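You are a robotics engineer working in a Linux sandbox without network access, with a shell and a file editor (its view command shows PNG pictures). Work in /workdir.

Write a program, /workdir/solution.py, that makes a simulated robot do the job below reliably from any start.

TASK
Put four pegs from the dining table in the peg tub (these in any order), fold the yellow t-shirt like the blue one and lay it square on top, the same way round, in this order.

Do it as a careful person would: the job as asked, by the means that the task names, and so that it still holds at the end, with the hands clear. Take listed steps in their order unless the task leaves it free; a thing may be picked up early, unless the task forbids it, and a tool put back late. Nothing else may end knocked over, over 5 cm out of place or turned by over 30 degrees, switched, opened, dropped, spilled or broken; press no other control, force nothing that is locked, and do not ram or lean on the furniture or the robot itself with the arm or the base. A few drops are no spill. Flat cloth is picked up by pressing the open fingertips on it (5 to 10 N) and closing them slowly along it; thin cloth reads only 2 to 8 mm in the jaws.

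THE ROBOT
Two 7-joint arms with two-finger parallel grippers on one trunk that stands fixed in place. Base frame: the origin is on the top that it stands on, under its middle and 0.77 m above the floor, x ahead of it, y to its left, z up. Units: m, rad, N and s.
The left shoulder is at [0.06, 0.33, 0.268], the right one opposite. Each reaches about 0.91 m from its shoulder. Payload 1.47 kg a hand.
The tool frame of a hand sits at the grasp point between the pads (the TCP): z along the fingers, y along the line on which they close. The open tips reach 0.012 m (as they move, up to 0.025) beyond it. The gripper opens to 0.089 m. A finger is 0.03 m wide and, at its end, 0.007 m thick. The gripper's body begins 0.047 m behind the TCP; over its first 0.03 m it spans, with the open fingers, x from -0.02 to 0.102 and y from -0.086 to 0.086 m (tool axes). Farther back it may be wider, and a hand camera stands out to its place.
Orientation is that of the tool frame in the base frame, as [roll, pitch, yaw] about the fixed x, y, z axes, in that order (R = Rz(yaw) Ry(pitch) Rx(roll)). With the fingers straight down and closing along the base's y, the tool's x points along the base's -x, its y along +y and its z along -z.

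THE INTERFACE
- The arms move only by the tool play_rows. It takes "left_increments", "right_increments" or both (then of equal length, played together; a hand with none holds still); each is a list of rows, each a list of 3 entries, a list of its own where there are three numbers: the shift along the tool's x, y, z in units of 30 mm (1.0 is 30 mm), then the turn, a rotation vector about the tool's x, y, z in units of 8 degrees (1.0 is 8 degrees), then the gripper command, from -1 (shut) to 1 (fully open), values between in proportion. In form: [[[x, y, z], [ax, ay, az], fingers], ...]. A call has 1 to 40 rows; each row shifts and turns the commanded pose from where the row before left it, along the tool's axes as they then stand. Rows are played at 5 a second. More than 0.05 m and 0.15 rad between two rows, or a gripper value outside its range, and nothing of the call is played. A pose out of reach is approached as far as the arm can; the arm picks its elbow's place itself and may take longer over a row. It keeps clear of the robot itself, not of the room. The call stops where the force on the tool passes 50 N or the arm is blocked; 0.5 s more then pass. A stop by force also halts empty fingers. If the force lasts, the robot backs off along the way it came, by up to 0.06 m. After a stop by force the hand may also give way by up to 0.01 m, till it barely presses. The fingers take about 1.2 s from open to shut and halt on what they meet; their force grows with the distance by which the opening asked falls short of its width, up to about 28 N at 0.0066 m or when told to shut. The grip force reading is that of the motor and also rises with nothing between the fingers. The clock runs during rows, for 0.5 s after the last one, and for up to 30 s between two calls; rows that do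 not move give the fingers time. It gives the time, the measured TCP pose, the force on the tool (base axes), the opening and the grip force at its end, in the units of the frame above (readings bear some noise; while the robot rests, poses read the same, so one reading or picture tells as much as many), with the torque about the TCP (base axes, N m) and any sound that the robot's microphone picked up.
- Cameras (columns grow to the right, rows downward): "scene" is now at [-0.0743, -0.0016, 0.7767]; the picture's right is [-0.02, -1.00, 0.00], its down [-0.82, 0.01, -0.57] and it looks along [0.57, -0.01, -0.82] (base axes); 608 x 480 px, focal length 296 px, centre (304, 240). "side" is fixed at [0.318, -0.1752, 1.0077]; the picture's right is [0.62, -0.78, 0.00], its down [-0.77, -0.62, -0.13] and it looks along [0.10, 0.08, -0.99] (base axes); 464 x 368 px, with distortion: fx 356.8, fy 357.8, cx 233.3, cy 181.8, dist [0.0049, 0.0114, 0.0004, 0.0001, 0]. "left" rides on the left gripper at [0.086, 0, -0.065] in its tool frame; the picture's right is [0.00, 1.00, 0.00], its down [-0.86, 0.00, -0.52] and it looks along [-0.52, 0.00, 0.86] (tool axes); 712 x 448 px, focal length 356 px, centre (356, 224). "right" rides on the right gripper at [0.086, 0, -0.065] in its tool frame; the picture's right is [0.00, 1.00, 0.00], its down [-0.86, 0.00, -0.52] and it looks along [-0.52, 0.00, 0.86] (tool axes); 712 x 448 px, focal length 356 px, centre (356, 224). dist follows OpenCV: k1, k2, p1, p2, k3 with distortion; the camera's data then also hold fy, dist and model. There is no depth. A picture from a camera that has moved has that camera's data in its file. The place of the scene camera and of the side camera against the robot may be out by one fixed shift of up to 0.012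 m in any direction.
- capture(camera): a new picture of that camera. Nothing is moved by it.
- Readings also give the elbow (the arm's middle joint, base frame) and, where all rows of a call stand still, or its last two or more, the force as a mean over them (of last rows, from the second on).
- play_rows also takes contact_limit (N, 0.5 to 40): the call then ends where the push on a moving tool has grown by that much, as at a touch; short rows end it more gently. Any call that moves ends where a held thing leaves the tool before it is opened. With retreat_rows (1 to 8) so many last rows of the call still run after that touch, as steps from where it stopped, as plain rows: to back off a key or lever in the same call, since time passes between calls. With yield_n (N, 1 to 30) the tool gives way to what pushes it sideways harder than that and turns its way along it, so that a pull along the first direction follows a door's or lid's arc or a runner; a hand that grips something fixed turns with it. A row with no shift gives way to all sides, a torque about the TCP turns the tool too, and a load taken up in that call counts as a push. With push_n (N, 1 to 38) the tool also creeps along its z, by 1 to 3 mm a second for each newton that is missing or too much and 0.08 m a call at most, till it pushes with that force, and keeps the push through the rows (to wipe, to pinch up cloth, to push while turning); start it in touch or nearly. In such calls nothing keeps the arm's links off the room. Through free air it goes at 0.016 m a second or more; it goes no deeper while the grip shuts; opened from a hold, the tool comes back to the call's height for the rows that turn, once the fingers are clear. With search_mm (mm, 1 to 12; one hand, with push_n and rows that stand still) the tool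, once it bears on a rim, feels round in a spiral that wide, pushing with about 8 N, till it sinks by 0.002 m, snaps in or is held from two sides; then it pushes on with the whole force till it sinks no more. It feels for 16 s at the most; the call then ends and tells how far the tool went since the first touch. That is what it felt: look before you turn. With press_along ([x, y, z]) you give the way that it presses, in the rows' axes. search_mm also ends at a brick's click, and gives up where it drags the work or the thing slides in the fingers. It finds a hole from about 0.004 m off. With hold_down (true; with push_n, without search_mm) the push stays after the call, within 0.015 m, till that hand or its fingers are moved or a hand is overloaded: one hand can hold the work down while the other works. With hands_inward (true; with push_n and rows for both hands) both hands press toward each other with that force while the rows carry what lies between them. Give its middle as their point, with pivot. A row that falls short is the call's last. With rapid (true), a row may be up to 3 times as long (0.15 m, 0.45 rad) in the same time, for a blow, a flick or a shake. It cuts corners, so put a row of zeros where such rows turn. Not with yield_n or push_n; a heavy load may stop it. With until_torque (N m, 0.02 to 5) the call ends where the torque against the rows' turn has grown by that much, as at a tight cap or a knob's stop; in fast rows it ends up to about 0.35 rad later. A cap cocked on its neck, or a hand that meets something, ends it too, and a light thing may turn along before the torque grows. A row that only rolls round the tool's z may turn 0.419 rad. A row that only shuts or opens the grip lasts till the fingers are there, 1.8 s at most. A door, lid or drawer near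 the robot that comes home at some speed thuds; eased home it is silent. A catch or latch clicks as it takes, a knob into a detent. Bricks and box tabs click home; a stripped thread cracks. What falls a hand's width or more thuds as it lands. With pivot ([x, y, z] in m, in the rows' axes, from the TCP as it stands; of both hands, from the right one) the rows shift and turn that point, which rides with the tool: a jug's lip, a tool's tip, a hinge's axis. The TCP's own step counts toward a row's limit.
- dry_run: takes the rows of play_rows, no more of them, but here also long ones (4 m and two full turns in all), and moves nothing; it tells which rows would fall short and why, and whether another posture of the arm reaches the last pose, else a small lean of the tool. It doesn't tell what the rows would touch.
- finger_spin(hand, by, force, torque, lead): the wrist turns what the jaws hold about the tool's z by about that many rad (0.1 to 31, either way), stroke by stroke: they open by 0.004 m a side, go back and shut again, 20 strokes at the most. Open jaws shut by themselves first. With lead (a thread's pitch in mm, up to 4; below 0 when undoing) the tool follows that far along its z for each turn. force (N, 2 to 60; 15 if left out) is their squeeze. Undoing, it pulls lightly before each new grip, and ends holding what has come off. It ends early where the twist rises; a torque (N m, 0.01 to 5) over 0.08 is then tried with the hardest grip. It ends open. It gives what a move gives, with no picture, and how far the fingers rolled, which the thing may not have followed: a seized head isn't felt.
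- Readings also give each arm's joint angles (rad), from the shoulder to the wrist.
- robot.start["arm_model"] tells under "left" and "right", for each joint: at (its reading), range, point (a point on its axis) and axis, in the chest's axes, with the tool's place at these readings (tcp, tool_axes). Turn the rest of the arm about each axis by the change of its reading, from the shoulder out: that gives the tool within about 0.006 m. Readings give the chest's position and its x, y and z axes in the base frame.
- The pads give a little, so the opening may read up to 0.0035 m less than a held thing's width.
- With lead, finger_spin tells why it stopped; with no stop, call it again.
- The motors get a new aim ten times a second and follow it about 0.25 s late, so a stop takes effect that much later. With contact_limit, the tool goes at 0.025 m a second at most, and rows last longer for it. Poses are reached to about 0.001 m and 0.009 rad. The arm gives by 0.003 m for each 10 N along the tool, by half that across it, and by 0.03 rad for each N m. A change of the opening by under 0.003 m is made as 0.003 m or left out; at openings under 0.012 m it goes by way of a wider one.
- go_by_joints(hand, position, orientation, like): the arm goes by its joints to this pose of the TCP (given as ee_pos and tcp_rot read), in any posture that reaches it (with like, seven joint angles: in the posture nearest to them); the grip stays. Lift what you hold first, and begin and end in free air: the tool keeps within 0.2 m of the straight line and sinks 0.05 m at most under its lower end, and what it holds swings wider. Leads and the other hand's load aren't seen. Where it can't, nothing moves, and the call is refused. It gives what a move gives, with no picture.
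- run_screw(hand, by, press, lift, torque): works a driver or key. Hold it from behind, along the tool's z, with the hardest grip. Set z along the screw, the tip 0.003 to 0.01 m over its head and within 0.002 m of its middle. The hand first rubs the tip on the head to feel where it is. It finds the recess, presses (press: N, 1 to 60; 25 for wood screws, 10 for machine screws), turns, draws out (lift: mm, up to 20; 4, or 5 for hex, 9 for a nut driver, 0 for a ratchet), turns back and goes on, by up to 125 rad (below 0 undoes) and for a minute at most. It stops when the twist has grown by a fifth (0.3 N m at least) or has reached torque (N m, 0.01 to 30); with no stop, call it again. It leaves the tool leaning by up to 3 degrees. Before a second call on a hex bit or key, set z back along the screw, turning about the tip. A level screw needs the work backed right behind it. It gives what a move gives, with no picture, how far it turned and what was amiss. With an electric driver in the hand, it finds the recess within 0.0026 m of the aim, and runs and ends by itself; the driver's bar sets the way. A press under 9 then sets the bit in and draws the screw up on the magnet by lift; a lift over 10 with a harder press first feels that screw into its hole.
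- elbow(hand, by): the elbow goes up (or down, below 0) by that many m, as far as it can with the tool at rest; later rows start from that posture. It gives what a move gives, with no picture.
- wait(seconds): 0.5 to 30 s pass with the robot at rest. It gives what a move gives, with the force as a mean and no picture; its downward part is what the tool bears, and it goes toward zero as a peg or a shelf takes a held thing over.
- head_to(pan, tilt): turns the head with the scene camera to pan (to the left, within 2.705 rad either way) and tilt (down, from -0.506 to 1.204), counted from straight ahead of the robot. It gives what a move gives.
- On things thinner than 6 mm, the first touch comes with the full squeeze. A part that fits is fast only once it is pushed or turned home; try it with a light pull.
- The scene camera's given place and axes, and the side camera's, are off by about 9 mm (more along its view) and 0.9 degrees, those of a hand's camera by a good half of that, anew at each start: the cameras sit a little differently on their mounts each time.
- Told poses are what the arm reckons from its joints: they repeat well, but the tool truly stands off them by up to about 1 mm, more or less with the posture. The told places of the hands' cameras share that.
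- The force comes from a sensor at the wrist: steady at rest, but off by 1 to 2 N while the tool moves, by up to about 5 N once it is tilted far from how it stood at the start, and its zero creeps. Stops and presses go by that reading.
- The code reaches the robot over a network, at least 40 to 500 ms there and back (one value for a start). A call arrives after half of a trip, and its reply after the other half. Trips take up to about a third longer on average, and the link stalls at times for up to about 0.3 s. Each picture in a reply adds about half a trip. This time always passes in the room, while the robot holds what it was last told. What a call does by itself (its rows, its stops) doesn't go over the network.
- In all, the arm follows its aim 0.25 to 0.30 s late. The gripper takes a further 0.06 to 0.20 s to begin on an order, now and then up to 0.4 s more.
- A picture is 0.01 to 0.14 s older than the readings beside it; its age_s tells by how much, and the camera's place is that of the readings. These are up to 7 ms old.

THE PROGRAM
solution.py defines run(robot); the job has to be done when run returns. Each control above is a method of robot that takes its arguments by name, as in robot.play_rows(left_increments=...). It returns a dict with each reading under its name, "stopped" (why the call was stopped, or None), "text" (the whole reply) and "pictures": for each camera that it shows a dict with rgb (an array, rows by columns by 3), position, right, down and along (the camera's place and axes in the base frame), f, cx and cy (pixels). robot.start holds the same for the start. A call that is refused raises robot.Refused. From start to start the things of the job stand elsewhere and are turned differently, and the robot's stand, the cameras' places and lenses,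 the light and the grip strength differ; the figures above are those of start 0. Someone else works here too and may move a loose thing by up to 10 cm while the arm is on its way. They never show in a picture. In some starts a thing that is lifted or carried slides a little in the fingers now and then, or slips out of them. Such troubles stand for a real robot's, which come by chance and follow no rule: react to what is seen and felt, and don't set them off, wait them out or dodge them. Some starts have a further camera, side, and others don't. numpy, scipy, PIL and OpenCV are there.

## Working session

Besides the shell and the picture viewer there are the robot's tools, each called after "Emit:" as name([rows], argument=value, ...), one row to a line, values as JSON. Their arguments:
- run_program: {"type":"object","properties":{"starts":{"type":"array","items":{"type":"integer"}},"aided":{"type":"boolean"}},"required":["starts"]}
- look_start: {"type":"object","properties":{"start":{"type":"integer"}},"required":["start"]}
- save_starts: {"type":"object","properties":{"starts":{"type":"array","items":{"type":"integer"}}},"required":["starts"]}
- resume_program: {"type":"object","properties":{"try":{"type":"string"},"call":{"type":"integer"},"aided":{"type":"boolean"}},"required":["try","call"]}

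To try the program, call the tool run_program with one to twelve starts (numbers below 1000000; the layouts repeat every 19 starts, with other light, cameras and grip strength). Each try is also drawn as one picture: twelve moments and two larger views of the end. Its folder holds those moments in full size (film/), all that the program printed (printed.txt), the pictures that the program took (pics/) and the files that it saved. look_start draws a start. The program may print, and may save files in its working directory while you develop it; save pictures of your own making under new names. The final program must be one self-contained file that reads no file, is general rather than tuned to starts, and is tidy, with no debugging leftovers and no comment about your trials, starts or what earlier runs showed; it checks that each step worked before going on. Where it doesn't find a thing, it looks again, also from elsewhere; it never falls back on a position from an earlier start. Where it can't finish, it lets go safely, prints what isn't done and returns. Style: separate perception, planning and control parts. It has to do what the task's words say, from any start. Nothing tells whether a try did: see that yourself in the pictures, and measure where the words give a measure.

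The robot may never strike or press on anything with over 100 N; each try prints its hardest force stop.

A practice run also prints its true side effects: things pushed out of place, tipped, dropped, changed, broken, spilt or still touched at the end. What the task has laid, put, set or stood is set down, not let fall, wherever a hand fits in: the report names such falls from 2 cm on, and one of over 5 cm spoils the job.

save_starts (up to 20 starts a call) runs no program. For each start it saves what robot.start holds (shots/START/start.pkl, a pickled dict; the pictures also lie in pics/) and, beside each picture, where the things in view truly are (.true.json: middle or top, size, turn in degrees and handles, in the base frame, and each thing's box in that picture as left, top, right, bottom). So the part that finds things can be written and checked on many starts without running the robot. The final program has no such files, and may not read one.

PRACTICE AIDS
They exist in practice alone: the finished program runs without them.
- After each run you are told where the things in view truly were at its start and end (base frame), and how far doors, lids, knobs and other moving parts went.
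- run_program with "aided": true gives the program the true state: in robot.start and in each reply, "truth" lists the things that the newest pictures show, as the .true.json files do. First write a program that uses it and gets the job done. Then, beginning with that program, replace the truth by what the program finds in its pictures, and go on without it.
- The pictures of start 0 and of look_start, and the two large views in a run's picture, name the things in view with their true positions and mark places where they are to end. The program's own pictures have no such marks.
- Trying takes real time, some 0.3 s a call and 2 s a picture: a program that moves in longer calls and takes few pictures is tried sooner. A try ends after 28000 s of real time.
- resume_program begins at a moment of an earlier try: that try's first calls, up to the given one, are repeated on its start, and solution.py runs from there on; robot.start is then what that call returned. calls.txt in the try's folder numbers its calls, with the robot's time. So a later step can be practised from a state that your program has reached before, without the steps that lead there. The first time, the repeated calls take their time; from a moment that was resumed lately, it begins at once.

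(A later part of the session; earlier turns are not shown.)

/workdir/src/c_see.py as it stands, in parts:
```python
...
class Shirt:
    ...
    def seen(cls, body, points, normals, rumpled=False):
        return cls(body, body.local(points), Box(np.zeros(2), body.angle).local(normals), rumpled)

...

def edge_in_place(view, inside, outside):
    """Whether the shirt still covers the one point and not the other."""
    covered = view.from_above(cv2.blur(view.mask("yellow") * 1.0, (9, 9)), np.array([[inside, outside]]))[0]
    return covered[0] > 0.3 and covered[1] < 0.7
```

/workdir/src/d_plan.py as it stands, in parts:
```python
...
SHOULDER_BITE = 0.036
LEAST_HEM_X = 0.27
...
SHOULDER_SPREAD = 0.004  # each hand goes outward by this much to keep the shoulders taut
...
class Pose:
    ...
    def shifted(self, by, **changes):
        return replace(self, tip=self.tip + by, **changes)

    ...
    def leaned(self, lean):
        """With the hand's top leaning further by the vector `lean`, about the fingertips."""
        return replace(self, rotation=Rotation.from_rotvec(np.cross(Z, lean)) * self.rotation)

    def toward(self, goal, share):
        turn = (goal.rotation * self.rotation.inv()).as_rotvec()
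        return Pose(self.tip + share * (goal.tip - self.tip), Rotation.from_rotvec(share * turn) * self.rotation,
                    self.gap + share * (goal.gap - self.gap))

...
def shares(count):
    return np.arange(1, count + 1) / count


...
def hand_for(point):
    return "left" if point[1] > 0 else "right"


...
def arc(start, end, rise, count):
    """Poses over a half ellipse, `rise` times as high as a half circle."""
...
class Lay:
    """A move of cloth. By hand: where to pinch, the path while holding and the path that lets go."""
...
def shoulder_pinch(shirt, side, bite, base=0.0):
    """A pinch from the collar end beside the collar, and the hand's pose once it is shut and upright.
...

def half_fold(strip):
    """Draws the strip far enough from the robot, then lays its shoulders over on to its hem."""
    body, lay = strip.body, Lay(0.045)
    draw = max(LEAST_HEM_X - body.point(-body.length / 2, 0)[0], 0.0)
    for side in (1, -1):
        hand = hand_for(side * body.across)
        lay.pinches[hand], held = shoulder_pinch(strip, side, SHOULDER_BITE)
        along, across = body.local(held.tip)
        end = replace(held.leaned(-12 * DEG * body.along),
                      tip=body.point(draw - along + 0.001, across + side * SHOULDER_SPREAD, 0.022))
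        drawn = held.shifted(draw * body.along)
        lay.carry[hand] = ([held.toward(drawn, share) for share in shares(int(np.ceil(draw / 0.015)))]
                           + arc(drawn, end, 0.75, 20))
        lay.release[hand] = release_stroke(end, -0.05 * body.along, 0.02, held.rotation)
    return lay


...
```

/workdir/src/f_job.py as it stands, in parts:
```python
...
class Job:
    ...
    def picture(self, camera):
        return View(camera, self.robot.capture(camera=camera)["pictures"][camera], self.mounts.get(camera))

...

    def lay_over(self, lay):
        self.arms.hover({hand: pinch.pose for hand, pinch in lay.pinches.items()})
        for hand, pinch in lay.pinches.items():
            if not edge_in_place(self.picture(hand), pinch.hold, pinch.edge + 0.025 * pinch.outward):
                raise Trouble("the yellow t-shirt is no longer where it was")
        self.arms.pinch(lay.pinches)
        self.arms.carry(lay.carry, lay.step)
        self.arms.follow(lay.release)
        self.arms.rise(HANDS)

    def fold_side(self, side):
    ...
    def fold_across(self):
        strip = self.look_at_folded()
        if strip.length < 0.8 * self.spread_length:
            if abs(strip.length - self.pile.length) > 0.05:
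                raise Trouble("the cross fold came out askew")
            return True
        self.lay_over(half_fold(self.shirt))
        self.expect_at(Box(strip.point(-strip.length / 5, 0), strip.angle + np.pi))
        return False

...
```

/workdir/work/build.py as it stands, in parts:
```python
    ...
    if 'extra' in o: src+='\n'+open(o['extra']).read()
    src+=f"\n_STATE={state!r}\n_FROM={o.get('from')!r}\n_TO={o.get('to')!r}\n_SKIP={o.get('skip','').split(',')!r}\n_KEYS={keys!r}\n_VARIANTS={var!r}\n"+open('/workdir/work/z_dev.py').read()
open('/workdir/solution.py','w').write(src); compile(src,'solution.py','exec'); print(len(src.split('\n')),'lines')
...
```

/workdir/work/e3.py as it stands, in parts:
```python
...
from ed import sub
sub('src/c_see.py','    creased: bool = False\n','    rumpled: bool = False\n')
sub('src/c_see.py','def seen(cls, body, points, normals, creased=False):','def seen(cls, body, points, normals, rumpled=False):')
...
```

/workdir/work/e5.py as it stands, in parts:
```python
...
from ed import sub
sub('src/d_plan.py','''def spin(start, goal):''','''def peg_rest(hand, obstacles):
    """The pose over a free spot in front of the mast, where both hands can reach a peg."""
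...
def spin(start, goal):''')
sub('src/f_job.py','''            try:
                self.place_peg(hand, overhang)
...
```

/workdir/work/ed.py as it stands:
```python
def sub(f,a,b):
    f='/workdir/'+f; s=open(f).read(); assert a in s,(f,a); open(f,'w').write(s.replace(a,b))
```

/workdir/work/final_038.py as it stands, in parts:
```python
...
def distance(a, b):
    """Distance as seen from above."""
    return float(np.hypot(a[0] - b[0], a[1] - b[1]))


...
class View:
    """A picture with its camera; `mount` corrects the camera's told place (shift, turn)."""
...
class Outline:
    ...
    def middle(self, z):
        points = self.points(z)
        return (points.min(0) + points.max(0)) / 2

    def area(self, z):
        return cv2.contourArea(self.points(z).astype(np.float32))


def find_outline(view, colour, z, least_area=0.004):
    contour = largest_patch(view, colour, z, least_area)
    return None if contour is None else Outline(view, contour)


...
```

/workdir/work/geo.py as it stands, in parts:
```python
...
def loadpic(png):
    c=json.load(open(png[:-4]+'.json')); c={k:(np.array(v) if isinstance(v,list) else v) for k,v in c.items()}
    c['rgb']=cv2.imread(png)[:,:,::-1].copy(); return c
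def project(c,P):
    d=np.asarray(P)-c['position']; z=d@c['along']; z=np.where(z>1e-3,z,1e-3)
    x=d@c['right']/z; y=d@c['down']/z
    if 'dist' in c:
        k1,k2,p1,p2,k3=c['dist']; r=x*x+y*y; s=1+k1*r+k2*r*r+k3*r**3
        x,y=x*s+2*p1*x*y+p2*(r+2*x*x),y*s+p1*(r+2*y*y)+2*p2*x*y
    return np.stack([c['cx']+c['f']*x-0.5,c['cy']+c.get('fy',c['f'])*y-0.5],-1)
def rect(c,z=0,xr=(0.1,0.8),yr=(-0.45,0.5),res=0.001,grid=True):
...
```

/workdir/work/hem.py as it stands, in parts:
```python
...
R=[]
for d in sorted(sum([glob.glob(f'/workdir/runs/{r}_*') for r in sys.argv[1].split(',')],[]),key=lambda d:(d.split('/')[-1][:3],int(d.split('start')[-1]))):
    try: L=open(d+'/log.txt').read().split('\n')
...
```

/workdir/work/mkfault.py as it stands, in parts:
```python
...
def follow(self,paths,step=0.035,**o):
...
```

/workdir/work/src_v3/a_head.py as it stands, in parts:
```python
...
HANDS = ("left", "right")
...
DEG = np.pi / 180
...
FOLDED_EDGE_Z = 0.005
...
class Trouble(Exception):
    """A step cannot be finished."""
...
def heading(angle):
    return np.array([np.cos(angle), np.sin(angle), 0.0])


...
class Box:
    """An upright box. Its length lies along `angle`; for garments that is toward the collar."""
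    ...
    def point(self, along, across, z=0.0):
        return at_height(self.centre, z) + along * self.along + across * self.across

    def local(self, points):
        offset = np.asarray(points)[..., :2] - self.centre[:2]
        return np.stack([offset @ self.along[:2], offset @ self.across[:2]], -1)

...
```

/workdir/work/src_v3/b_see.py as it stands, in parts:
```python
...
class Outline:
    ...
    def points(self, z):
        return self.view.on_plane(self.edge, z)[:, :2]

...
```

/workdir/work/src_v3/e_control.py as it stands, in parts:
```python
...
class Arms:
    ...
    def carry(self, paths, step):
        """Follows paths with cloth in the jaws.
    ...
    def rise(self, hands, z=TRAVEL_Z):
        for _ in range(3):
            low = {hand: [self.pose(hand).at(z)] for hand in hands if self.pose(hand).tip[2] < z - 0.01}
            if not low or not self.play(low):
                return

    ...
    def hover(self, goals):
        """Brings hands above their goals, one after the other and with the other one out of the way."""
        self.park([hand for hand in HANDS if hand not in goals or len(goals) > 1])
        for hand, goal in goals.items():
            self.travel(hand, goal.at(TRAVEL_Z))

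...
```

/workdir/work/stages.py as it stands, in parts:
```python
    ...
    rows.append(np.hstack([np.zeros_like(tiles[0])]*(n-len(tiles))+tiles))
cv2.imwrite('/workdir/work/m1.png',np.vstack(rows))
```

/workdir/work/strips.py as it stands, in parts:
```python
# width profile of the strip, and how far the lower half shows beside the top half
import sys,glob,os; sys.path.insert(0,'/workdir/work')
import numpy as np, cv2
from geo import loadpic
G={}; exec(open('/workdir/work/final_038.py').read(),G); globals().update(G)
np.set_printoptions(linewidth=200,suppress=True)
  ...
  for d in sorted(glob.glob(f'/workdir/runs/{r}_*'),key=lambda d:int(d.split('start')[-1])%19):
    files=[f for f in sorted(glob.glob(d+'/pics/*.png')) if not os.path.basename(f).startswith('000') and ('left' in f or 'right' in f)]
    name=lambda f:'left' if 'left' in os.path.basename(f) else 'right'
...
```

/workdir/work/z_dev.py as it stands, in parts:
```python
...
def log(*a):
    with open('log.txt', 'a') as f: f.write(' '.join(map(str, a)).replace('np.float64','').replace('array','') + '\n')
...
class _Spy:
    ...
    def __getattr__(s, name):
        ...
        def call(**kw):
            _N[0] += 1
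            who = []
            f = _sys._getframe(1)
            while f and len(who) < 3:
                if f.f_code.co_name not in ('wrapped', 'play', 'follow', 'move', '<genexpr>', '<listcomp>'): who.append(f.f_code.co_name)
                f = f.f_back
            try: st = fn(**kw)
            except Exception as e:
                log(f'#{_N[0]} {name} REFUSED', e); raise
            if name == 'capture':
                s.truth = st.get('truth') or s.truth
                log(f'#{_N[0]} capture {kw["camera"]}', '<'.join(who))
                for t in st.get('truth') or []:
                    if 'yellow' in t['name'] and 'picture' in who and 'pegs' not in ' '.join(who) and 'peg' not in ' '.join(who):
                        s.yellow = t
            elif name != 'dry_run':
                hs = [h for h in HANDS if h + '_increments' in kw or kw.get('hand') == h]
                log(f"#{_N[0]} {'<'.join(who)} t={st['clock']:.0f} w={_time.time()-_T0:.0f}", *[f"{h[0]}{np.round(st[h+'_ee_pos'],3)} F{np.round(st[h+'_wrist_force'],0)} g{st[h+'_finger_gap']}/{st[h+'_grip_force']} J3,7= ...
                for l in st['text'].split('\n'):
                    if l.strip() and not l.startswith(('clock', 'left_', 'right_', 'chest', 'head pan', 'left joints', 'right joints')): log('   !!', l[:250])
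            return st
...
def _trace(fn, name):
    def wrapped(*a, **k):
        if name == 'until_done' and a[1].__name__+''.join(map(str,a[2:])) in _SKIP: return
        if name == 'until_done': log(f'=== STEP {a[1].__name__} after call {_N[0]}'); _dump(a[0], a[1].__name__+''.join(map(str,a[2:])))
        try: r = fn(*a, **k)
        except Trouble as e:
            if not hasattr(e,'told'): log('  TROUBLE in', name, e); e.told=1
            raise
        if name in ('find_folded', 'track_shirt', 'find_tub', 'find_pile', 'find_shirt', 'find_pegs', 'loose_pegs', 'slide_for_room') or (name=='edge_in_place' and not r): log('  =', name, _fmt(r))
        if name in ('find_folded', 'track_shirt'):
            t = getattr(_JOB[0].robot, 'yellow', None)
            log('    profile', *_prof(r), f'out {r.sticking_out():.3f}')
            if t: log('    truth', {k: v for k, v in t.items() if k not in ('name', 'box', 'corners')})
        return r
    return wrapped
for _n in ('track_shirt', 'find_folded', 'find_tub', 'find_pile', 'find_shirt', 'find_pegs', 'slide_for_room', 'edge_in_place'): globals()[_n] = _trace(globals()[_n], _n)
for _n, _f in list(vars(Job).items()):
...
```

```bash
cd /workdir; cat > work/packs.py <<'EOF'
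# usage: packs.py pats idx  : crop of the idx-th look (0 = just after the cross fold), and the strip's collar end if STRIP
import sys,glob,os; sys.path.insert(0,'/workdir/work')
import numpy as np, cv2
from geo import loadpic, rect
G={}; exec(open('/workdir/work/final_038.py').read(),G); globals().update(G)
tiles=[]; res=float(os.environ.get('RES',0.0009))
for pat in sys.argv[1].split(','):
  for d in sorted(glob.glob('/workdir/runs/'+pat)):
    files=[f for f in sorted(glob.glob(d+'/pics/*.png')) if not os.path.basename(f).startswith('000') and ('left' in f or 'right' in f)]
    name=lambda f:'left' if 'left' in os.path.basename(f) else 'right'
    looks=[]
    for f in files:
        c=loadpic(f)
        if abs(c['position'][2]-0.45)>0.005: continue
        v=View(name(f),c); o=find_outline(v,'yellow',0.005)
        if o is None or o.area(0.005)>0.06 or distance(o.middle(0.005),c['position'])>0.15 or not o.free.all(): continue
        looks.append((f,c,o))
    f,c,o=looks[int(sys.argv[2])]
    z=0.05 if o.middle(0.005)[1]>0.2 else 0.01; m=o.middle(z)
    im=cv2.resize(rect(c,z,(m[0]-0.13,m[0]+0.13),(m[1]-0.12,m[1]+0.12),res,False),(int(0.24/res),int(0.26/res)))
    cv2.putText(im,os.path.basename(d).replace('start','s'),(4,12),0,0.45,(255,255,255),1); tiles.append(im)
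C=int(os.environ.get('COLS',5))
while len(tiles)%C: tiles.append(np.zeros_like(tiles[0]))
cv2.imwrite('/workdir/work/m1.png',np.vstack([np.hstack(tiles[i:i+C]) for i in range(0,len(tiles),C)]))
EOF
python3 work/packs.py 022_start19,022_start24,022_start26,022_start37,022_start44,022_start28,022_start33,022_start39,027_start6,027_start11,022_start31,034_start9,034_start10,022_start22,034_start7 0; grep -E "pinch<|carry<|lay_over<fold_across" runs/022_start19/log.txt | tail -12 | cut -c1-230
```

```text
#149 capture right picture<lay_over<fold_across
#150 press<pinch<lay_over t=313 w=660 l[0.696 0.128 0.039] F[-1.  1. -1.] g0.04/0.1 J3,7=-0.0,1.8 r[ 0.695 -0.028  0.039] F[ 0.  0. -0.] g0.04/0.1 J3,7=0.1,1.9
#151 press<pinch<lay_over t=315 w=680 l[0.696 0.127 0.028] F[-1.  2.  6.] g0.0404/1.3 J3,7=-0.0,1.8 r[ 0.695 -0.026  0.028] F[-1. -1.  6.] g0.0404/0.6 J3,7=0.0,1.9
#152 pinch<lay_over<fold_across t=317 w=706 l[0.678 0.126 0.029] F[1. 0. 6.] g0.006/8.5 J3,7=-0.0,1.8 r[ 0.676 -0.026  0.03 ] F[ 0. -0.  6.] g0.006/8.0 J3,7=0.1,1.9
#153 carry<lay_over<fold_across t=322 w=770 l[0.303 0.122 0.042] F[-1. -1.  3.] g0.004/28.2 J3,7=0.3,2.4 r[ 0.312 -0.04   0.044] F[-1.  2.  2.] g0.0036/28.7 J3,7=0.2,2.8
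#154 lay_over<fold_across<until_done t=325 w=800 l[0.26  0.123 0.048] F[-0.  0. -0.] g0.02/0.0 J3,7=0.1,2.2 r[ 0.269 -0.042  0.048] F[ 0. -0.  0.] g0.0196/0.1 J3,7=0.3,2.3
#155 rise<lay_over<fold_across t=327 w=811 l[0.262 0.122 0.165] F[-0.  0. -0.] g0.02/0.1 J3,7=0.1,2.2 r[ 0.269 -0.042  0.165] F[ 0. -0.  0.] g0.0196/0.0 J3,7=0.3,2.3
#180 press<pinch<lay_over t=381 w=1000 l[0.509 0.117 0.038] F[-0. -0. -1.] g0.058/0.0 J3,7=0.0,1.8 r[ 0.503 -0.038  0.036] F[-0. -0.  0.] g0.058/0.1 J3,7=0.0,2.0
#181 press<pinch<lay_over t=383 w=1025 l[0.508 0.116 0.026] F[-1.  1.  6.] g0.0588/2.1 J3,7=0.0,1.8 r[ 0.503 -0.036  0.026] F[-1. -2.  5.] g0.0584/0.9 J3,7=0.0,2.0
#182 pinch<lay_over<lay_on_pile t=386 w=1072 l[0.48  0.117 0.031] F[-2.  1. 11.] g0.0088/28.0 J3,7=0.0,1.8 r[ 0.475 -0.033  0.031] F[-0. -1.  7.] g0.01/26.1 J3,7=0.1,2.0
#183 carry<lay_over<lay_on_pile t=395 w=1197 l[0.348 0.414 0.153] F[ 0. -1. -2.] g0.008/27.6 J3,7=-0.4,1.4 r[0.354 0.258 0.153] F[-0.  1.  0.] g0.0096/24.7 J3,7=0.2,2.6
#184 carry<lay_over<lay_on_pile t=398 w=1235 l[0.452 0.416 0.077] F[-2. -2.  1.] g0.0084/27.4 J3,7=-0.5,1.2 r[0.456 0.26  0.078] F[-1.  1.  2.] g0.0096/24.3 J3,7=0.1,2.5
```

View /workdir/work/m1.png

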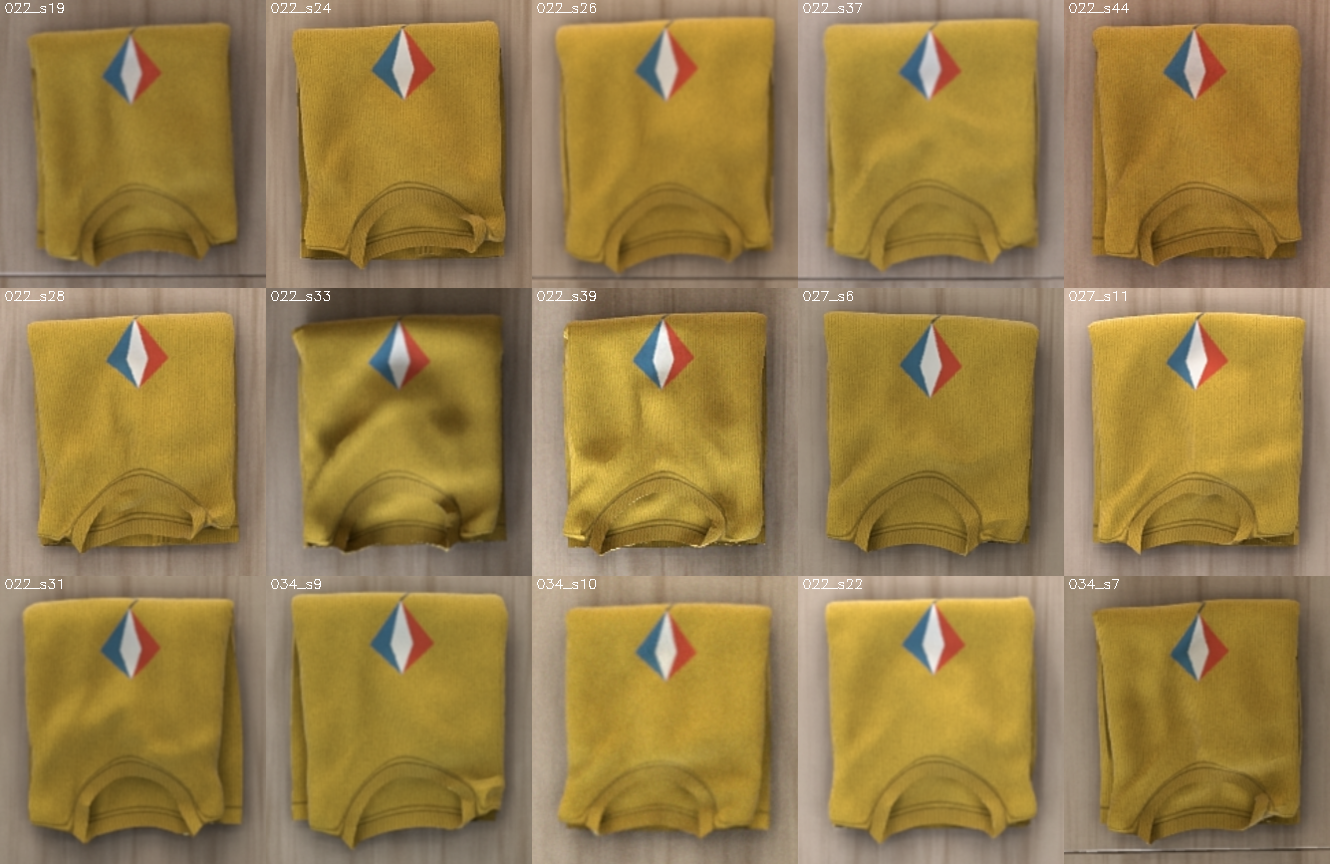

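```bash
cd /workdir; rm -rf work/src_v4; cp -r src work/src_v4; cat > work/e6.py <<'EOF'
import sys; sys.path.insert(0,'/workdir/work')
from ed import sub
sub('src/c_see.py','''def edge_in_place(view, inside, outside):''','''def hem_swing(strip, before, after):
    """The angle by which the strip turned about its shoulders between two views of one camera; 0 if that is not seen."""
    middles = []
    for view in (before, after):
        outline = find_outline(view, "yellow", FOLDED_EDGE_Z)
        if outline is None:
            return 0.0
        along, across = strip.local(outline.points(FOLDED_EDGE_Z)).T
        across = across[np.abs(along - along.min() - 0.06) < 0.04]
        if abs(np.ptp(across) - strip.width) > 0.04:
            return 0.0
        left = across > across.mean()
        middles.append((np.median(across[left]) + np.median(across[~left])) / 2)
    return float(np.clip((middles[0] - middles[1]) / (strip.length - 0.1), -5 * DEG, 5 * DEG))


def edge_in_place(view, inside, outside):''')
sub('src/d_plan.py','''def half_fold(strip):
    """Draws the strip far enough from the robot, then lays its shoulders over on to its hem."""
    body, lay = strip.body, Lay(0.045)
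    draw = max(LEAST_HEM_X - body.point(-body.length / 2, 0)[0], 0.0)
    for side in (1, -1):
        hand = hand_for(side * body.across)
        lay.pinches[hand], held = shoulder_pinch(strip, side, SHOULDER_BITE)
        along, across = body.local(held.tip)
        end = replace(held.leaned(-12 * DEG * body.along),
                      tip=body.point(draw - along + 0.001, across + side * SHOULDER_SPREAD, 0.022))
        drawn = held.shifted(draw * body.along)
        lay.carry[hand] = ([held.toward(drawn, share) for share in shares(int(np.ceil(draw / 0.015)))]
                           + arc(drawn, end, 0.75, 20))
''','''def half_fold(strip, swing=0.0):
    """Lays the strip's shoulders over on to its hem.

    The path's first pose draws the strip far enough from the robot; `swing` is how much that has turned it.
    """
    body, lay = strip.body, Lay(0.045)
    draw = max(LEAST_HEM_X - body.point(-body.length / 2, 0)[0], 0.0)
    lever = body.length / 2 - SHOULDER_BITE
    lying = Box(body.point(draw + lever, 0) - lever * heading(body.angle + swing), body.angle + swing)
    for side in (1, -1):
        hand = hand_for(side * body.across)
        lay.pinches[hand], held = shoulder_pinch(strip, side, SHOULDER_BITE)
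        drawn = held.shifted(draw * body.along)
        along, across = lying.local(drawn.tip)
        end = replace(held.leaned(-12 * DEG * body.along),
                      tip=lying.point(0.001 - along, across + side * SHOULDER_SPREAD, 0.022))
        lay.carry[hand] = [drawn] + arc(drawn, end, 0.75, 20)
''')
sub('src/f_job.py','''    def lay_over(self, lay):
        self.arms.hover({hand: pinch.pose for hand, pinch in lay.pinches.items()})
        for hand, pinch in lay.pinches.items():
            if not edge_in_place(self.picture(hand), pinch.hold, pinch.edge + 0.025 * pinch.outward):
                raise Trouble("the yellow t-shirt is no longer where it was")
        self.arms.pinch(lay.pinches)
        self.arms.carry(lay.carry, lay.step)
        self.arms.follow(lay.release)
        self.arms.rise(HANDS)
''','''    def hover_over_edges(self, pinches):
        self.arms.hover({hand: pinch.pose for hand, pinch in pinches.items()})
        for hand, pinch in pinches.items():
            if not edge_in_place(self.picture(hand), pinch.hold, pinch.edge + 0.025 * pinch.outward):
                raise Trouble("the yellow t-shirt is no longer where it was")

    def lay_down(self, lay):
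        self.arms.carry(lay.carry, lay.step)
        self.arms.follow(lay.release)
        self.arms.rise(HANDS)

    def lay_over(self, lay):
        self.hover_over_edges(lay.pinches)
        self.arms.pinch(lay.pinches)
        self.lay_down(lay)
''')
sub('src/f_job.py','''        self.lay_over(half_fold(self.shirt))
''','''        lay = half_fold(self.shirt)
        self.hover_over_edges(lay.pinches)
        before = self.picture("scene")
        self.arms.pinch(lay.pinches)
        self.arms.carry({hand: path[:1] for hand, path in lay.carry.items()}, 0.015)
        self.lay_down(half_fold(self.shirt, hem_swing(strip, before, self.picture("scene"))))
''')
sub('work/z_dev.py',"'find_pegs', 'loose_pegs', 'slide_for_room')","'find_pegs', 'loose_pegs', 'slide_for_room', 'hem_swing')")
sub('work/z_dev.py',"'slide_for_room', 'edge_in_place'):","'slide_for_room', 'edge_in_place', 'hem_swing'):")
sub('work/z_dev.py',"                        s.yellow = t\n","                        s.yellow = t\n                        if kw['camera']=='scene': log('    scenetruth', t['own_corners'][:2])\n")
EOF
python3 work/e6.py; python3 work/build.py final; python3 work/build.py
```

```text
1320 lines
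long lines [466]
1424 lines
```

Emit:
run_program(starts=[66465,500045,31,44,9,10,223,1002,39,26,3,22], aided=true)

```text
start 66465: the program ran to its end; ended at 363 s after 206 calls; force stops 0; side effects: none; picture: runs/039_start66465/film.png
truly, at the start (base frame, m): peg middle [0.575, -0.259, 0.008], turned 178.0 degrees; line tub top [0.354, -0.204, 0.004], turned 97.0 degrees; peg middle [0.25, -0.251, 0.008], turned 80.0 degrees; peg middle [0.41, -0.323, 0.008], turned 108.0 degrees; peg middle [0.49, -0.317, 0.008], turned -12.0 degrees; yellow t-shirt middle [0.457, 0.03, 0.002], its own corners (two of the hem, then the upper outer ends) [[0.226, -0.137, 0.002], [0.226, 0.196, 0.002], [0.572, 0.282, 0.003], [0.572, -0.222, 0.003]], the middle of its top edge [0.66, 0.03, 0.002], 100% lying open; peg tub middle [0.354, -0.204, 0.028], turned 97.0 degrees; folded blue t-shirt middle [0.348, 0.345, 0.031], turned -87.0 degrees
truly, at the end (base frame, m): peg middle [0.375, -0.203, 0.012], turned -84.0 degrees; line tub top [0.354, -0.204, 0.004], turned 97.0 degrees; peg middle [0.337, -0.209, 0.012], turned -83.0 degrees; peg middle [0.349, -0.185, 0.028], turned 6.0 degrees; peg middle [0.356, -0.222, 0.028], turned 6.0 degrees; yellow t-shirt middle [0.338, 0.347, 0.052], its own corners (two of the hem, then the upper outer ends) [[0.444, 0.389, 0.048], [0.446, 0.322, 0.049], [0.352, 0.389, 0.054], [0.366, 0.337, 0.046]], the middle of its top edge [0.444, 0.35, 0.046], 27% lying open; folded blue t-shirt middle [0.349, 0.345, 0.031], turned -87.0 degrees; folded green t-shirt middle [0.354, 0.351, 0.01], turned -90.0 degrees; peg tub middle [0.354, -0.204, 0.028], turned 97.0 degrees

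start 500045: the program ran to its end; ended at 404 s after 205 calls; force stops 0; side effects: none; picture: runs/039_start500045/film.png
truly, at the start (base frame, m): peg middle [0.575, -0.259, 0.008], turned 178.0 degrees; line tub top [0.354, -0.204, 0.004], turned 97.0 degrees; peg middle [0.25, -0.251, 0.008], turned 80.0 degrees; peg middle [0.41, -0.323, 0.008], turned 108.0 degrees; peg middle [0.49, -0.317, 0.008], turned -12.0 degrees; yellow t-shirt middle [0.457, 0.03, 0.002], its own corners (two of the hem, then the upper outer ends) [[0.226, -0.136, 0.002], [0.225, 0.197, 0.002], [0.572, 0.283, 0.003], [0.572, -0.222, 0.003]], the middle of its top edge [0.66, 0.03, 0.002], 100% lying open; peg tub middle [0.354, -0.204, 0.028], turned 97.0 degrees
truly, at the end (base frame, m): peg middle [0.372, -0.201, 0.012], turned -82.0 degrees; line tub top [0.354, -0.205, 0.004], turned 97.0 degrees; peg middle [0.336, -0.204, 0.012], turned 98.0 degrees; peg middle [0.353, -0.184, 0.028], turned 9.0 degrees; peg middle [0.358, -0.222, 0.028], turned -173.0 degrees; yellow t-shirt middle [0.337, 0.345, 0.053], its own corners (two of the hem, then the upper outer ends) [[0.436, 0.393, 0.052], [0.442, 0.32, 0.051], [0.35, 0.395, 0.057], [0.335, 0.388, 0.05]], the middle of its top edge [0.446, 0.355, 0.046], 28% lying open; folded blue t-shirt middle [0.348, 0.345, 0.031], turned -87.0 degrees; folded green t-shirt middle [0.353, 0.351, 0.01], turned -90.0 degrees; peg tub middle [0.354, -0.205, 0.028], turned 97.0 degrees

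start 31: the program ran to its end; ended at 349 s after 206 calls; force stops 0; side effects: none; picture: runs/039_start31/film.png
truly, at the start (base frame, m): peg middle [0.329, -0.363, 0.008], turned 82.0 degrees; line tub top [0.317, -0.219, 0.004], turned 95.0 degrees; peg middle [0.559, -0.317, 0.008], turned 135.0 degrees; peg middle [0.647, -0.243, 0.008], turned 178.0 degrees; peg middle [0.478, -0.265, 0.008], turned -65.0 degrees; yellow t-shirt middle [0.457, 0.03, 0.002], its own corners (two of the hem, then the upper outer ends) [[0.226, -0.136, 0.002], [0.225, 0.197, 0.002], [0.572, 0.283, 0.003], [0.572, -0.222, 0.003]], the middle of its top edge [0.66, 0.03, 0.002], 100% lying open; peg tub middle [0.317, -0.219, 0.028], turned 95.0 degrees
truly, at the end (base frame, m): peg middle [0.335, -0.218, 0.012], turned -86.0 degrees; line tub top [0.317, -0.219, 0.004], turned 95.0 degrees; peg middle [0.301, -0.221, 0.012], turned -85.0 degrees; peg middle [0.315, -0.199, 0.028], turned 7.0 degrees; peg middle [0.321, -0.237, 0.028], turned 6.0 degrees; yellow t-shirt middle [0.333, 0.34, 0.053], its own corners (two of the hem, then the upper outer ends) [[0.44, 0.367, 0.053], [0.436, 0.312, 0.052], [0.347, 0.385, 0.062], [0.311, 0.384, 0.05]], the middle of its top edge [0.433, 0.338, 0.048], 27% lying open; folded blue t-shirt middle [0.346, 0.337, 0.031], turned -90.0 degrees; folded green t-shirt middle [0.351, 0.343, 0.01], turned -92.0 degrees; peg tub middle [0.317, -0.219, 0.028], turned 95.0 degrees

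start 44: the program ran to its end; ended at 393 s after 215 calls; force stops 0; side effects: none; picture: runs/039_start44/film.png
truly, at the start (base frame, m): peg middle [0.65, -0.295, 0.008], turned 179.0 degrees; line tub top [0.291, -0.211, 0.004], turned 103.0 degrees; peg middle [0.616, -0.349, 0.008], turned -171.0 degrees; peg middle [0.404, -0.235, 0.008], turned 92.0 degrees; peg middle [0.467, -0.303, 0.008], turned -71.0 degrees; yellow t-shirt middle [0.457, 0.03, 0.002], its own corners (two of the hem, then the upper outer ends) [[0.226, -0.136, 0.002], [0.225, 0.197, 0.002], [0.572, 0.283, 0.003], [0.572, -0.222, 0.003]], the middle of its top edge [0.66, 0.03, 0.002], 100% lying open; peg tub middle [0.291, -0.211, 0.028], turned 103.0 degrees; folded blue t-shirt middle [0.364, 0.357, 0.031], turned -90.0 degrees; folded green t-shirt middle [0.37, 0.363, 0.01], turned -93.0 degrees
truly, at the end (base frame, m): peg middle [0.312, -0.208, 0.012], turned -75.0 degrees; line tub top [0.292, -0.212, 0.004], turned 103.0 degrees; peg middle [0.274, -0.215, 0.012], turned -77.0 degrees; peg middle [0.286, -0.192, 0.028], turned 14.0 degrees; peg middle [0.296, -0.229, 0.028], turned 13.0 degrees; yellow t-shirt middle [0.35, 0.357, 0.053], its own corners (two of the hem, then the upper outer ends) [[0.451, 0.382, 0.048], [0.453, 0.328, 0.048], [0.365, 0.409, 0.055], [0.363, 0.389, 0.051]], the middle of its top edge [0.457, 0.361, 0.044], 27% lying open; folded blue t-shirt middle [0.365, 0.357, 0.031], turned -90.0 degrees; folded green t-shirt middle [0.37, 0.363, 0.01], turned -93.0 degrees; peg tub middle [0.292, -0.212, 0.028], turned 103.0 degrees

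start 9: the program ran to its end; ended at 426 s after 216 calls; force stops 0; side effects: none; picture: runs/039_start9/film.png
truly, at the start (base frame, m): peg middle [0.337, -0.357, 0.008], turned 90.0 degrees; line tub top [0.305, -0.203, 0.004], turned 92.0 degrees; peg middle [0.431, -0.265, 0.008], turned 107.0 degrees; peg middle [0.159, -0.089, 0.008], turned 63.0 degrees; peg middle [0.626, -0.257, 0.008], turned -109.0 degrees; yellow t-shirt middle [0.457, 0.03, 0.002], its own corners (two of the hem, then the upper outer ends) [[0.226, -0.137, 0.002], [0.226, 0.196, 0.002], [0.572, 0.282, 0.003], [0.572, -0.222, 0.003]], the middle of its top edge [0.66, 0.03, 0.002], 100% lying open; peg tub middle [0.305, -0.203, 0.028], turned 92.0 degrees; folded blue t-shirt middle [0.357, 0.336, 0.031], turned -87.0 degrees; folded green t-shirt middle [0.362, 0.342, 0.01], turned -90.0 degrees
truly, at the end (base frame, m): peg middle [0.328, -0.203, 0.012], turned -87.0 degrees; line tub top [0.305, -0.204, 0.004], turned 92.0 degrees; peg middle [0.291, -0.205, 0.012], turned -88.0 degrees; peg middle [0.304, -0.184, 0.028], turned 4.0 degrees; peg middle [0.308, -0.222, 0.028], turned -177.0 degrees; yellow t-shirt middle [0.343, 0.344, 0.052], its own corners (two of the hem, then the upper outer ends) [[0.453, 0.372, 0.055], [0.453, 0.306, 0.05], [0.364, 0.388, 0.058], [0.324, 0.367, 0.05]], the middle of its top edge [0.448, 0.353, 0.05], 27% lying open; folded blue t-shirt middle [0.357, 0.336, 0.031], turned -87.0 degrees; folded green t-shirt middle [0.362, 0.342, 0.01], turned -90.0 degrees; peg tub middle [0.305, -0.204, 0.028], turned 92.0 degrees

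start 10: the program ran to its end; ended at 381 s after 206 calls; force stops 0; side effects: none; picture: runs/039_start10/film.png
truly, at the start (base frame, m): peg middle [0.471, -0.251, 0.008], turned -44.0 degrees; line tub top [0.339, -0.214, 0.004], turned 100.0 degrees; peg middle [0.43, -0.351, 0.008], turned 97.0 degrees; peg middle [0.51, -0.364, 0.008], turned -84.0 degrees; peg middle [0.361, -0.344, 0.008], turned 85.0 degrees; yellow t-shirt middle [0.457, 0.03, 0.002], its own corners (two of the hem, then the upper outer ends) [[0.226, -0.136, 0.002], [0.225, 0.197, 0.002], [0.572, 0.283, 0.003], [0.572, -0.222, 0.003]], the middle of its top edge [0.66, 0.03, 0.002], 100% lying open; peg tub middle [0.339, -0.214, 0.028], turned 100.0 degrees; folded blue t-shirt middle [0.368, 0.345, 0.031], turned -86.0 degrees
truly, at the end (base frame, m): peg middle [0.361, -0.211, 0.012], turned 97.0 degrees; line tub top [0.339, -0.214, 0.004], turned 100.0 degrees; peg middle [0.321, -0.217, 0.012], turned 100.0 degrees; peg middle [0.337, -0.194, 0.028], turned -172.0 degrees; peg middle [0.342, -0.232, 0.028], turned 10.0 degrees; yellow t-shirt middle [0.36, 0.346, 0.053], its own corners (two of the hem, then the upper outer ends) [[0.461, 0.393, 0.051], [0.463, 0.324, 0.051], [0.381, 0.387, 0.058], [0.355, 0.385, 0.054]], the middle of its top edge [0.466, 0.354, 0.047], 28% lying open; folded blue t-shirt middle [0.368, 0.345, 0.031], turned -86.0 degrees; folded green t-shirt middle [0.373, 0.352, 0.01], turned -89.0 degrees; peg tub middle [0.339, -0.214, 0.028], turned 100.0 degrees

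start 223: the program ran to its end; ended at 389 s after 216 calls; force stops 0; side effects: none; picture: runs/039_start223/film.png
truly, at the start (base frame, m): peg middle [0.422, -0.195, 0.008], turned 92.0 degrees; line tub top [0.219, -0.21, 0.004], turned 78.0 degrees; peg middle [0.566, -0.272, 0.008], turned 170.0 degrees; peg middle [0.414, -0.335, 0.008], turned 76.0 degrees; peg middle [0.539, -0.373, 0.008], turned 158.0 degrees; yellow t-shirt middle [0.457, 0.03, 0.002], its own corners (two of the hem, then the upper outer ends) [[0.226, -0.136, 0.002], [0.225, 0.197, 0.002], [0.572, 0.283, 0.003], [0.572, -0.222, 0.003]], the middle of its top edge [0.66, 0.03, 0.002], 100% lying open; peg tub middle [0.219, -0.21, 0.028], turned 78.0 degrees
truly, at the end (base frame, m): peg middle [0.238, -0.213, 0.012], turned 78.0 degrees; line tub top [0.22, -0.209, 0.004], turned 78.0 degrees; peg middle [0.205, -0.207, 0.012], turned 76.0 degrees; peg middle [0.223, -0.187, 0.028], turned 166.0 degrees; peg middle [0.214, -0.225, 0.028], turned 168.0 degrees; yellow t-shirt middle [0.334, 0.324, 0.053], its own corners (two of the hem, then the upper outer ends) [[0.434, 0.353, 0.052], [0.433, 0.304, 0.051], [0.351, 0.371, 0.061], [0.321, 0.358, 0.051]], the middle of its top edge [0.446, 0.324, 0.043], 27% lying open; folded blue t-shirt middle [0.345, 0.322, 0.031], turned -89.0 degrees; folded green t-shirt middle [0.35, 0.329, 0.01], turned -91.0 degrees; peg tub middle [0.22, -0.209, 0.028], turned 78.0 degrees

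start 1002: the program ran to its end; ended at 485 s after 244 calls; force stops 1, the hardest at 50 N; side effects: none; picture: runs/039_start1002/film.png
truly, at the start (base frame, m): peg middle [0.422, -0.195, 0.008], turned 92.0 degrees; line tub top [0.219, -0.21, 0.004], turned 78.0 degrees; peg middle [0.566, -0.272, 0.008], turned 170.0 degrees; peg middle [0.414, -0.335, 0.008], turned 76.0 degrees; peg middle [0.539, -0.373, 0.008], turned 158.0 degrees; yellow t-shirt middle [0.457, 0.03, 0.002], its own corners (two of the hem, then the upper outer ends) [[0.226, -0.136, 0.002], [0.225, 0.197, 0.002], [0.572, 0.283, 0.003], [0.572, -0.222, 0.003]], the middle of its top edge [0.66, 0.03, 0.002], 100% lying open; peg tub middle [0.219, -0.21, 0.028], turned 78.0 degrees
truly, at the end (base frame, m): peg middle [0.244, -0.212, 0.012], turned 76.0 degrees; line tub top [0.22, -0.209, 0.004], turned 78.0 degrees; peg middle [0.204, -0.206, 0.012], turned -99.0 degrees; peg middle [0.227, -0.189, 0.028], turned -9.0 degrees; peg middle [0.217, -0.226, 0.028], turned 167.0 degrees; yellow t-shirt middle [0.337, 0.325, 0.053], its own corners (two of the hem, then the upper outer ends) [[0.443, 0.354, 0.054], [0.44, 0.29, 0.051], [0.352, 0.366, 0.07], [0.331, 0.351, 0.056]], the middle of its top edge [0.441, 0.338, 0.049], 28% lying open; folded blue t-shirt middle [0.345, 0.322, 0.031], turned -89.0 degrees; folded green t-shirt middle [0.35, 0.328, 0.01], turned -91.0 degrees; peg tub middle [0.22, -0.209, 0.028], turned 78.0 degrees

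start 39: the program ran to its end; ended at 379 s after 216 calls; force stops 0; side effects: none; picture: runs/039_start39/film.png
truly, at the start (base frame, m): peg middle [0.57, -0.306, 0.008], turned -50.0 degrees; line tub top [0.227, -0.268, 0.004], turned 90.0 degrees; peg middle [0.396, -0.295, 0.008], turned 107.0 degrees; peg middle [0.132, -0.168, 0.008], turned 155.0 degrees; peg middle [0.471, -0.308, 0.008], turned -154.0 degrees; yellow t-shirt middle [0.407, -0.02, 0.002], its own corners (two of the hem, then the upper outer ends) [[0.176, -0.187, 0.002], [0.176, 0.146, 0.002], [0.522, 0.232, 0.003], [0.522, -0.272, 0.003]], the middle of its top edge [0.61, -0.02, 0.002], 100% lying open; peg tub middle [0.227, -0.268, 0.028], turned 90.0 degrees; folded blue t-shirt middle [0.293, 0.286, 0.031], turned -87.0 degrees
truly, at the end (base frame, m): peg middle [0.254, -0.27, 0.012], turned -87.0 degrees; line tub top [0.228, -0.268, 0.004], turned 90.0 degrees; peg middle [0.211, -0.269, 0.012], turned 87.0 degrees; peg middle [0.227, -0.25, 0.028], turned 179.0 degrees; peg middle [0.212, -0.285, 0.028], turned -179.0 degrees; yellow t-shirt middle [0.282, 0.288, 0.053], its own corners (two of the hem, then the upper outer ends) [[0.392, 0.319, 0.055], [0.393, 0.269, 0.054], [0.292, 0.337, 0.064], [0.263, 0.319, 0.05]], the middle of its top edge [0.382, 0.297, 0.049], 27% lying open; folded blue t-shirt middle [0.293, 0.286, 0.031], turned -87.0 degrees; folded green t-shirt middle [0.298, 0.292, 0.01], turned -90.0 degrees; peg tub middle [0.228, -0.268, 0.028], turned 90.0 degrees

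start 26: the program ran to its end; ended at 343 s after 206 calls; force stops 0; side effects: none; picture: runs/039_start26/film.png
truly, at the start (base frame, m): peg middle [0.663, -0.365, 0.008], turned -154.0 degrees; line tub top [0.419, -0.264, 0.004], turned 95.0 degrees; peg middle [0.462, -0.404, 0.008], turned 94.0 degrees; peg middle [0.577, -0.382, 0.008], turned -44.0 degrees; peg middle [0.224, -0.116, 0.008], turned -85.0 degrees; yellow t-shirt middle [0.507, -0.02, 0.002], its own corners (two of the hem, then the upper outer ends) [[0.276, -0.186, 0.002], [0.275, 0.147, 0.002], [0.622, 0.233, 0.003], [0.622, -0.272, 0.003]], the middle of its top edge [0.71, -0.02, 0.002], 100% lying open; peg tub middle [0.419, -0.264, 0.028], turned 95.0 degrees; folded blue t-shirt middle [0.41, 0.281, 0.031], turned -88.0 degrees; folded green t-shirt middle [0.416, 0.287, 0.01], turned -90.0 degrees
truly, at the end (base frame, m): peg middle [0.439, -0.263, 0.012], turned 93.0 degrees; line tub top [0.419, -0.264, 0.004], turned 95.0 degrees; peg middle [0.404, -0.265, 0.012], turned -85.0 degrees; peg middle [0.417, -0.243, 0.028], turned -178.0 degrees; peg middle [0.421, -0.281, 0.028], turned -175.0 degrees; yellow t-shirt middle [0.396, 0.286, 0.053], its own corners (two of the hem, then the upper outer ends) [[0.492, 0.324, 0.05], [0.497, 0.262, 0.05], [0.416, 0.335, 0.055], [0.396, 0.293, 0.047]], the middle of its top edge [0.507, 0.282, 0.043], 27% lying open; folded blue t-shirt middle [0.411, 0.281, 0.031], turned -88.0 degrees; folded green t-shirt middle [0.416, 0.287, 0.01], turned -90.0 degrees; peg tub middle [0.419, -0.264, 0.028], turned 95.0 degrees

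start 3: the program ran to its end; ended at 343 s after 205 calls; force stops 0; side effects: none; picture: runs/039_start3/film.png
truly, at the start (base frame, m): peg middle [0.575, -0.259, 0.008], turned 178.0 degrees; line tub top [0.354, -0.204, 0.004], turned 97.0 degrees; peg middle [0.25, -0.251, 0.008], turned 80.0 degrees; peg middle [0.41, -0.323, 0.008], turned 108.0 degrees; peg middle [0.49, -0.317, 0.008], turned -12.0 degrees; yellow t-shirt middle [0.457, 0.03, 0.002], its own corners (two of the hem, then the upper outer ends) [[0.226, -0.136, 0.002], [0.225, 0.197, 0.002], [0.572, 0.283, 0.003], [0.572, -0.222, 0.003]], the middle of its top edge [0.66, 0.03, 0.002], 100% lying open; peg tub middle [0.354, -0.204, 0.028], turned 97.0 degrees; folded blue t-shirt middle [0.348, 0.345, 0.031], turned -87.0 degrees
truly, at the end (base frame, m): peg middle [0.377, -0.2, 0.012], turned -82.0 degrees; line tub top [0.354, -0.204, 0.004], turned 97.0 degrees; peg middle [0.339, -0.207, 0.012], turned -83.0 degrees; peg middle [0.353, -0.186, 0.028], turned 4.0 degrees; peg middle [0.356, -0.222, 0.028], turned 7.0 degrees; yellow t-shirt middle [0.334, 0.347, 0.053], its own corners (two of the hem, then the upper outer ends) [[0.44, 0.388, 0.049], [0.439, 0.328, 0.051], [0.354, 0.392, 0.056], [0.32, 0.387, 0.053]], the middle of its top edge [0.439, 0.346, 0.048], 26% lying open; folded blue t-shirt middle [0.349, 0.345, 0.031], turned -87.0 degrees; folded green t-shirt middle [0.353, 0.351, 0.01], turned -90.0 degrees; peg tub middle [0.354, -0.204, 0.028], turned 97.0 degrees

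start 22: the program ran to its end; ended at 371 s after 205 calls; force stops 0; side effects: none; picture: runs/039_start22/film.png
truly, at the start (base frame, m): peg middle [0.575, -0.259, 0.008], turned 178.0 degrees; line tub top [0.354, -0.204, 0.004], turned 97.0 degrees; peg middle [0.25, -0.251, 0.008], turned 80.0 degrees; peg middle [0.41, -0.323, 0.008], turned 108.0 degrees; peg middle [0.49, -0.317, 0.008], turned -12.0 degrees; yellow t-shirt middle [0.457, 0.03, 0.002], its own corners (two of the hem, then the upper outer ends) [[0.226, -0.137, 0.002], [0.226, 0.196, 0.002], [0.572, 0.282, 0.003], [0.572, -0.222, 0.003]], the middle of its top edge [0.66, 0.03, 0.002], 100% lying open; peg tub middle [0.354, -0.204, 0.028], turned 97.0 degrees
truly, at the end (base frame, m): peg middle [0.376, -0.202, 0.012], turned -81.0 degrees; line tub top [0.354, -0.204, 0.004], turned 97.0 degrees; peg middle [0.339, -0.208, 0.012], turned -83.0 degrees; peg middle [0.351, -0.186, 0.028], turned 5.0 degrees; peg middle [0.356, -0.222, 0.028], turned 7.0 degrees; yellow t-shirt middle [0.339, 0.349, 0.053], its own corners (two of the hem, then the upper outer ends) [[0.44, 0.392, 0.048], [0.447, 0.315, 0.048], [0.356, 0.399, 0.055], [0.328, 0.373, 0.047]], the middle of its top edge [0.443, 0.357, 0.045], 28% lying open; folded blue t-shirt middle [0.349, 0.345, 0.031], turned -87.0 degrees; folded green t-shirt middle [0.353, 0.351, 0.01], turned -90.0 degrees; peg tub middle [0.354, -0.204, 0.028], turned 97.0 degrees
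```

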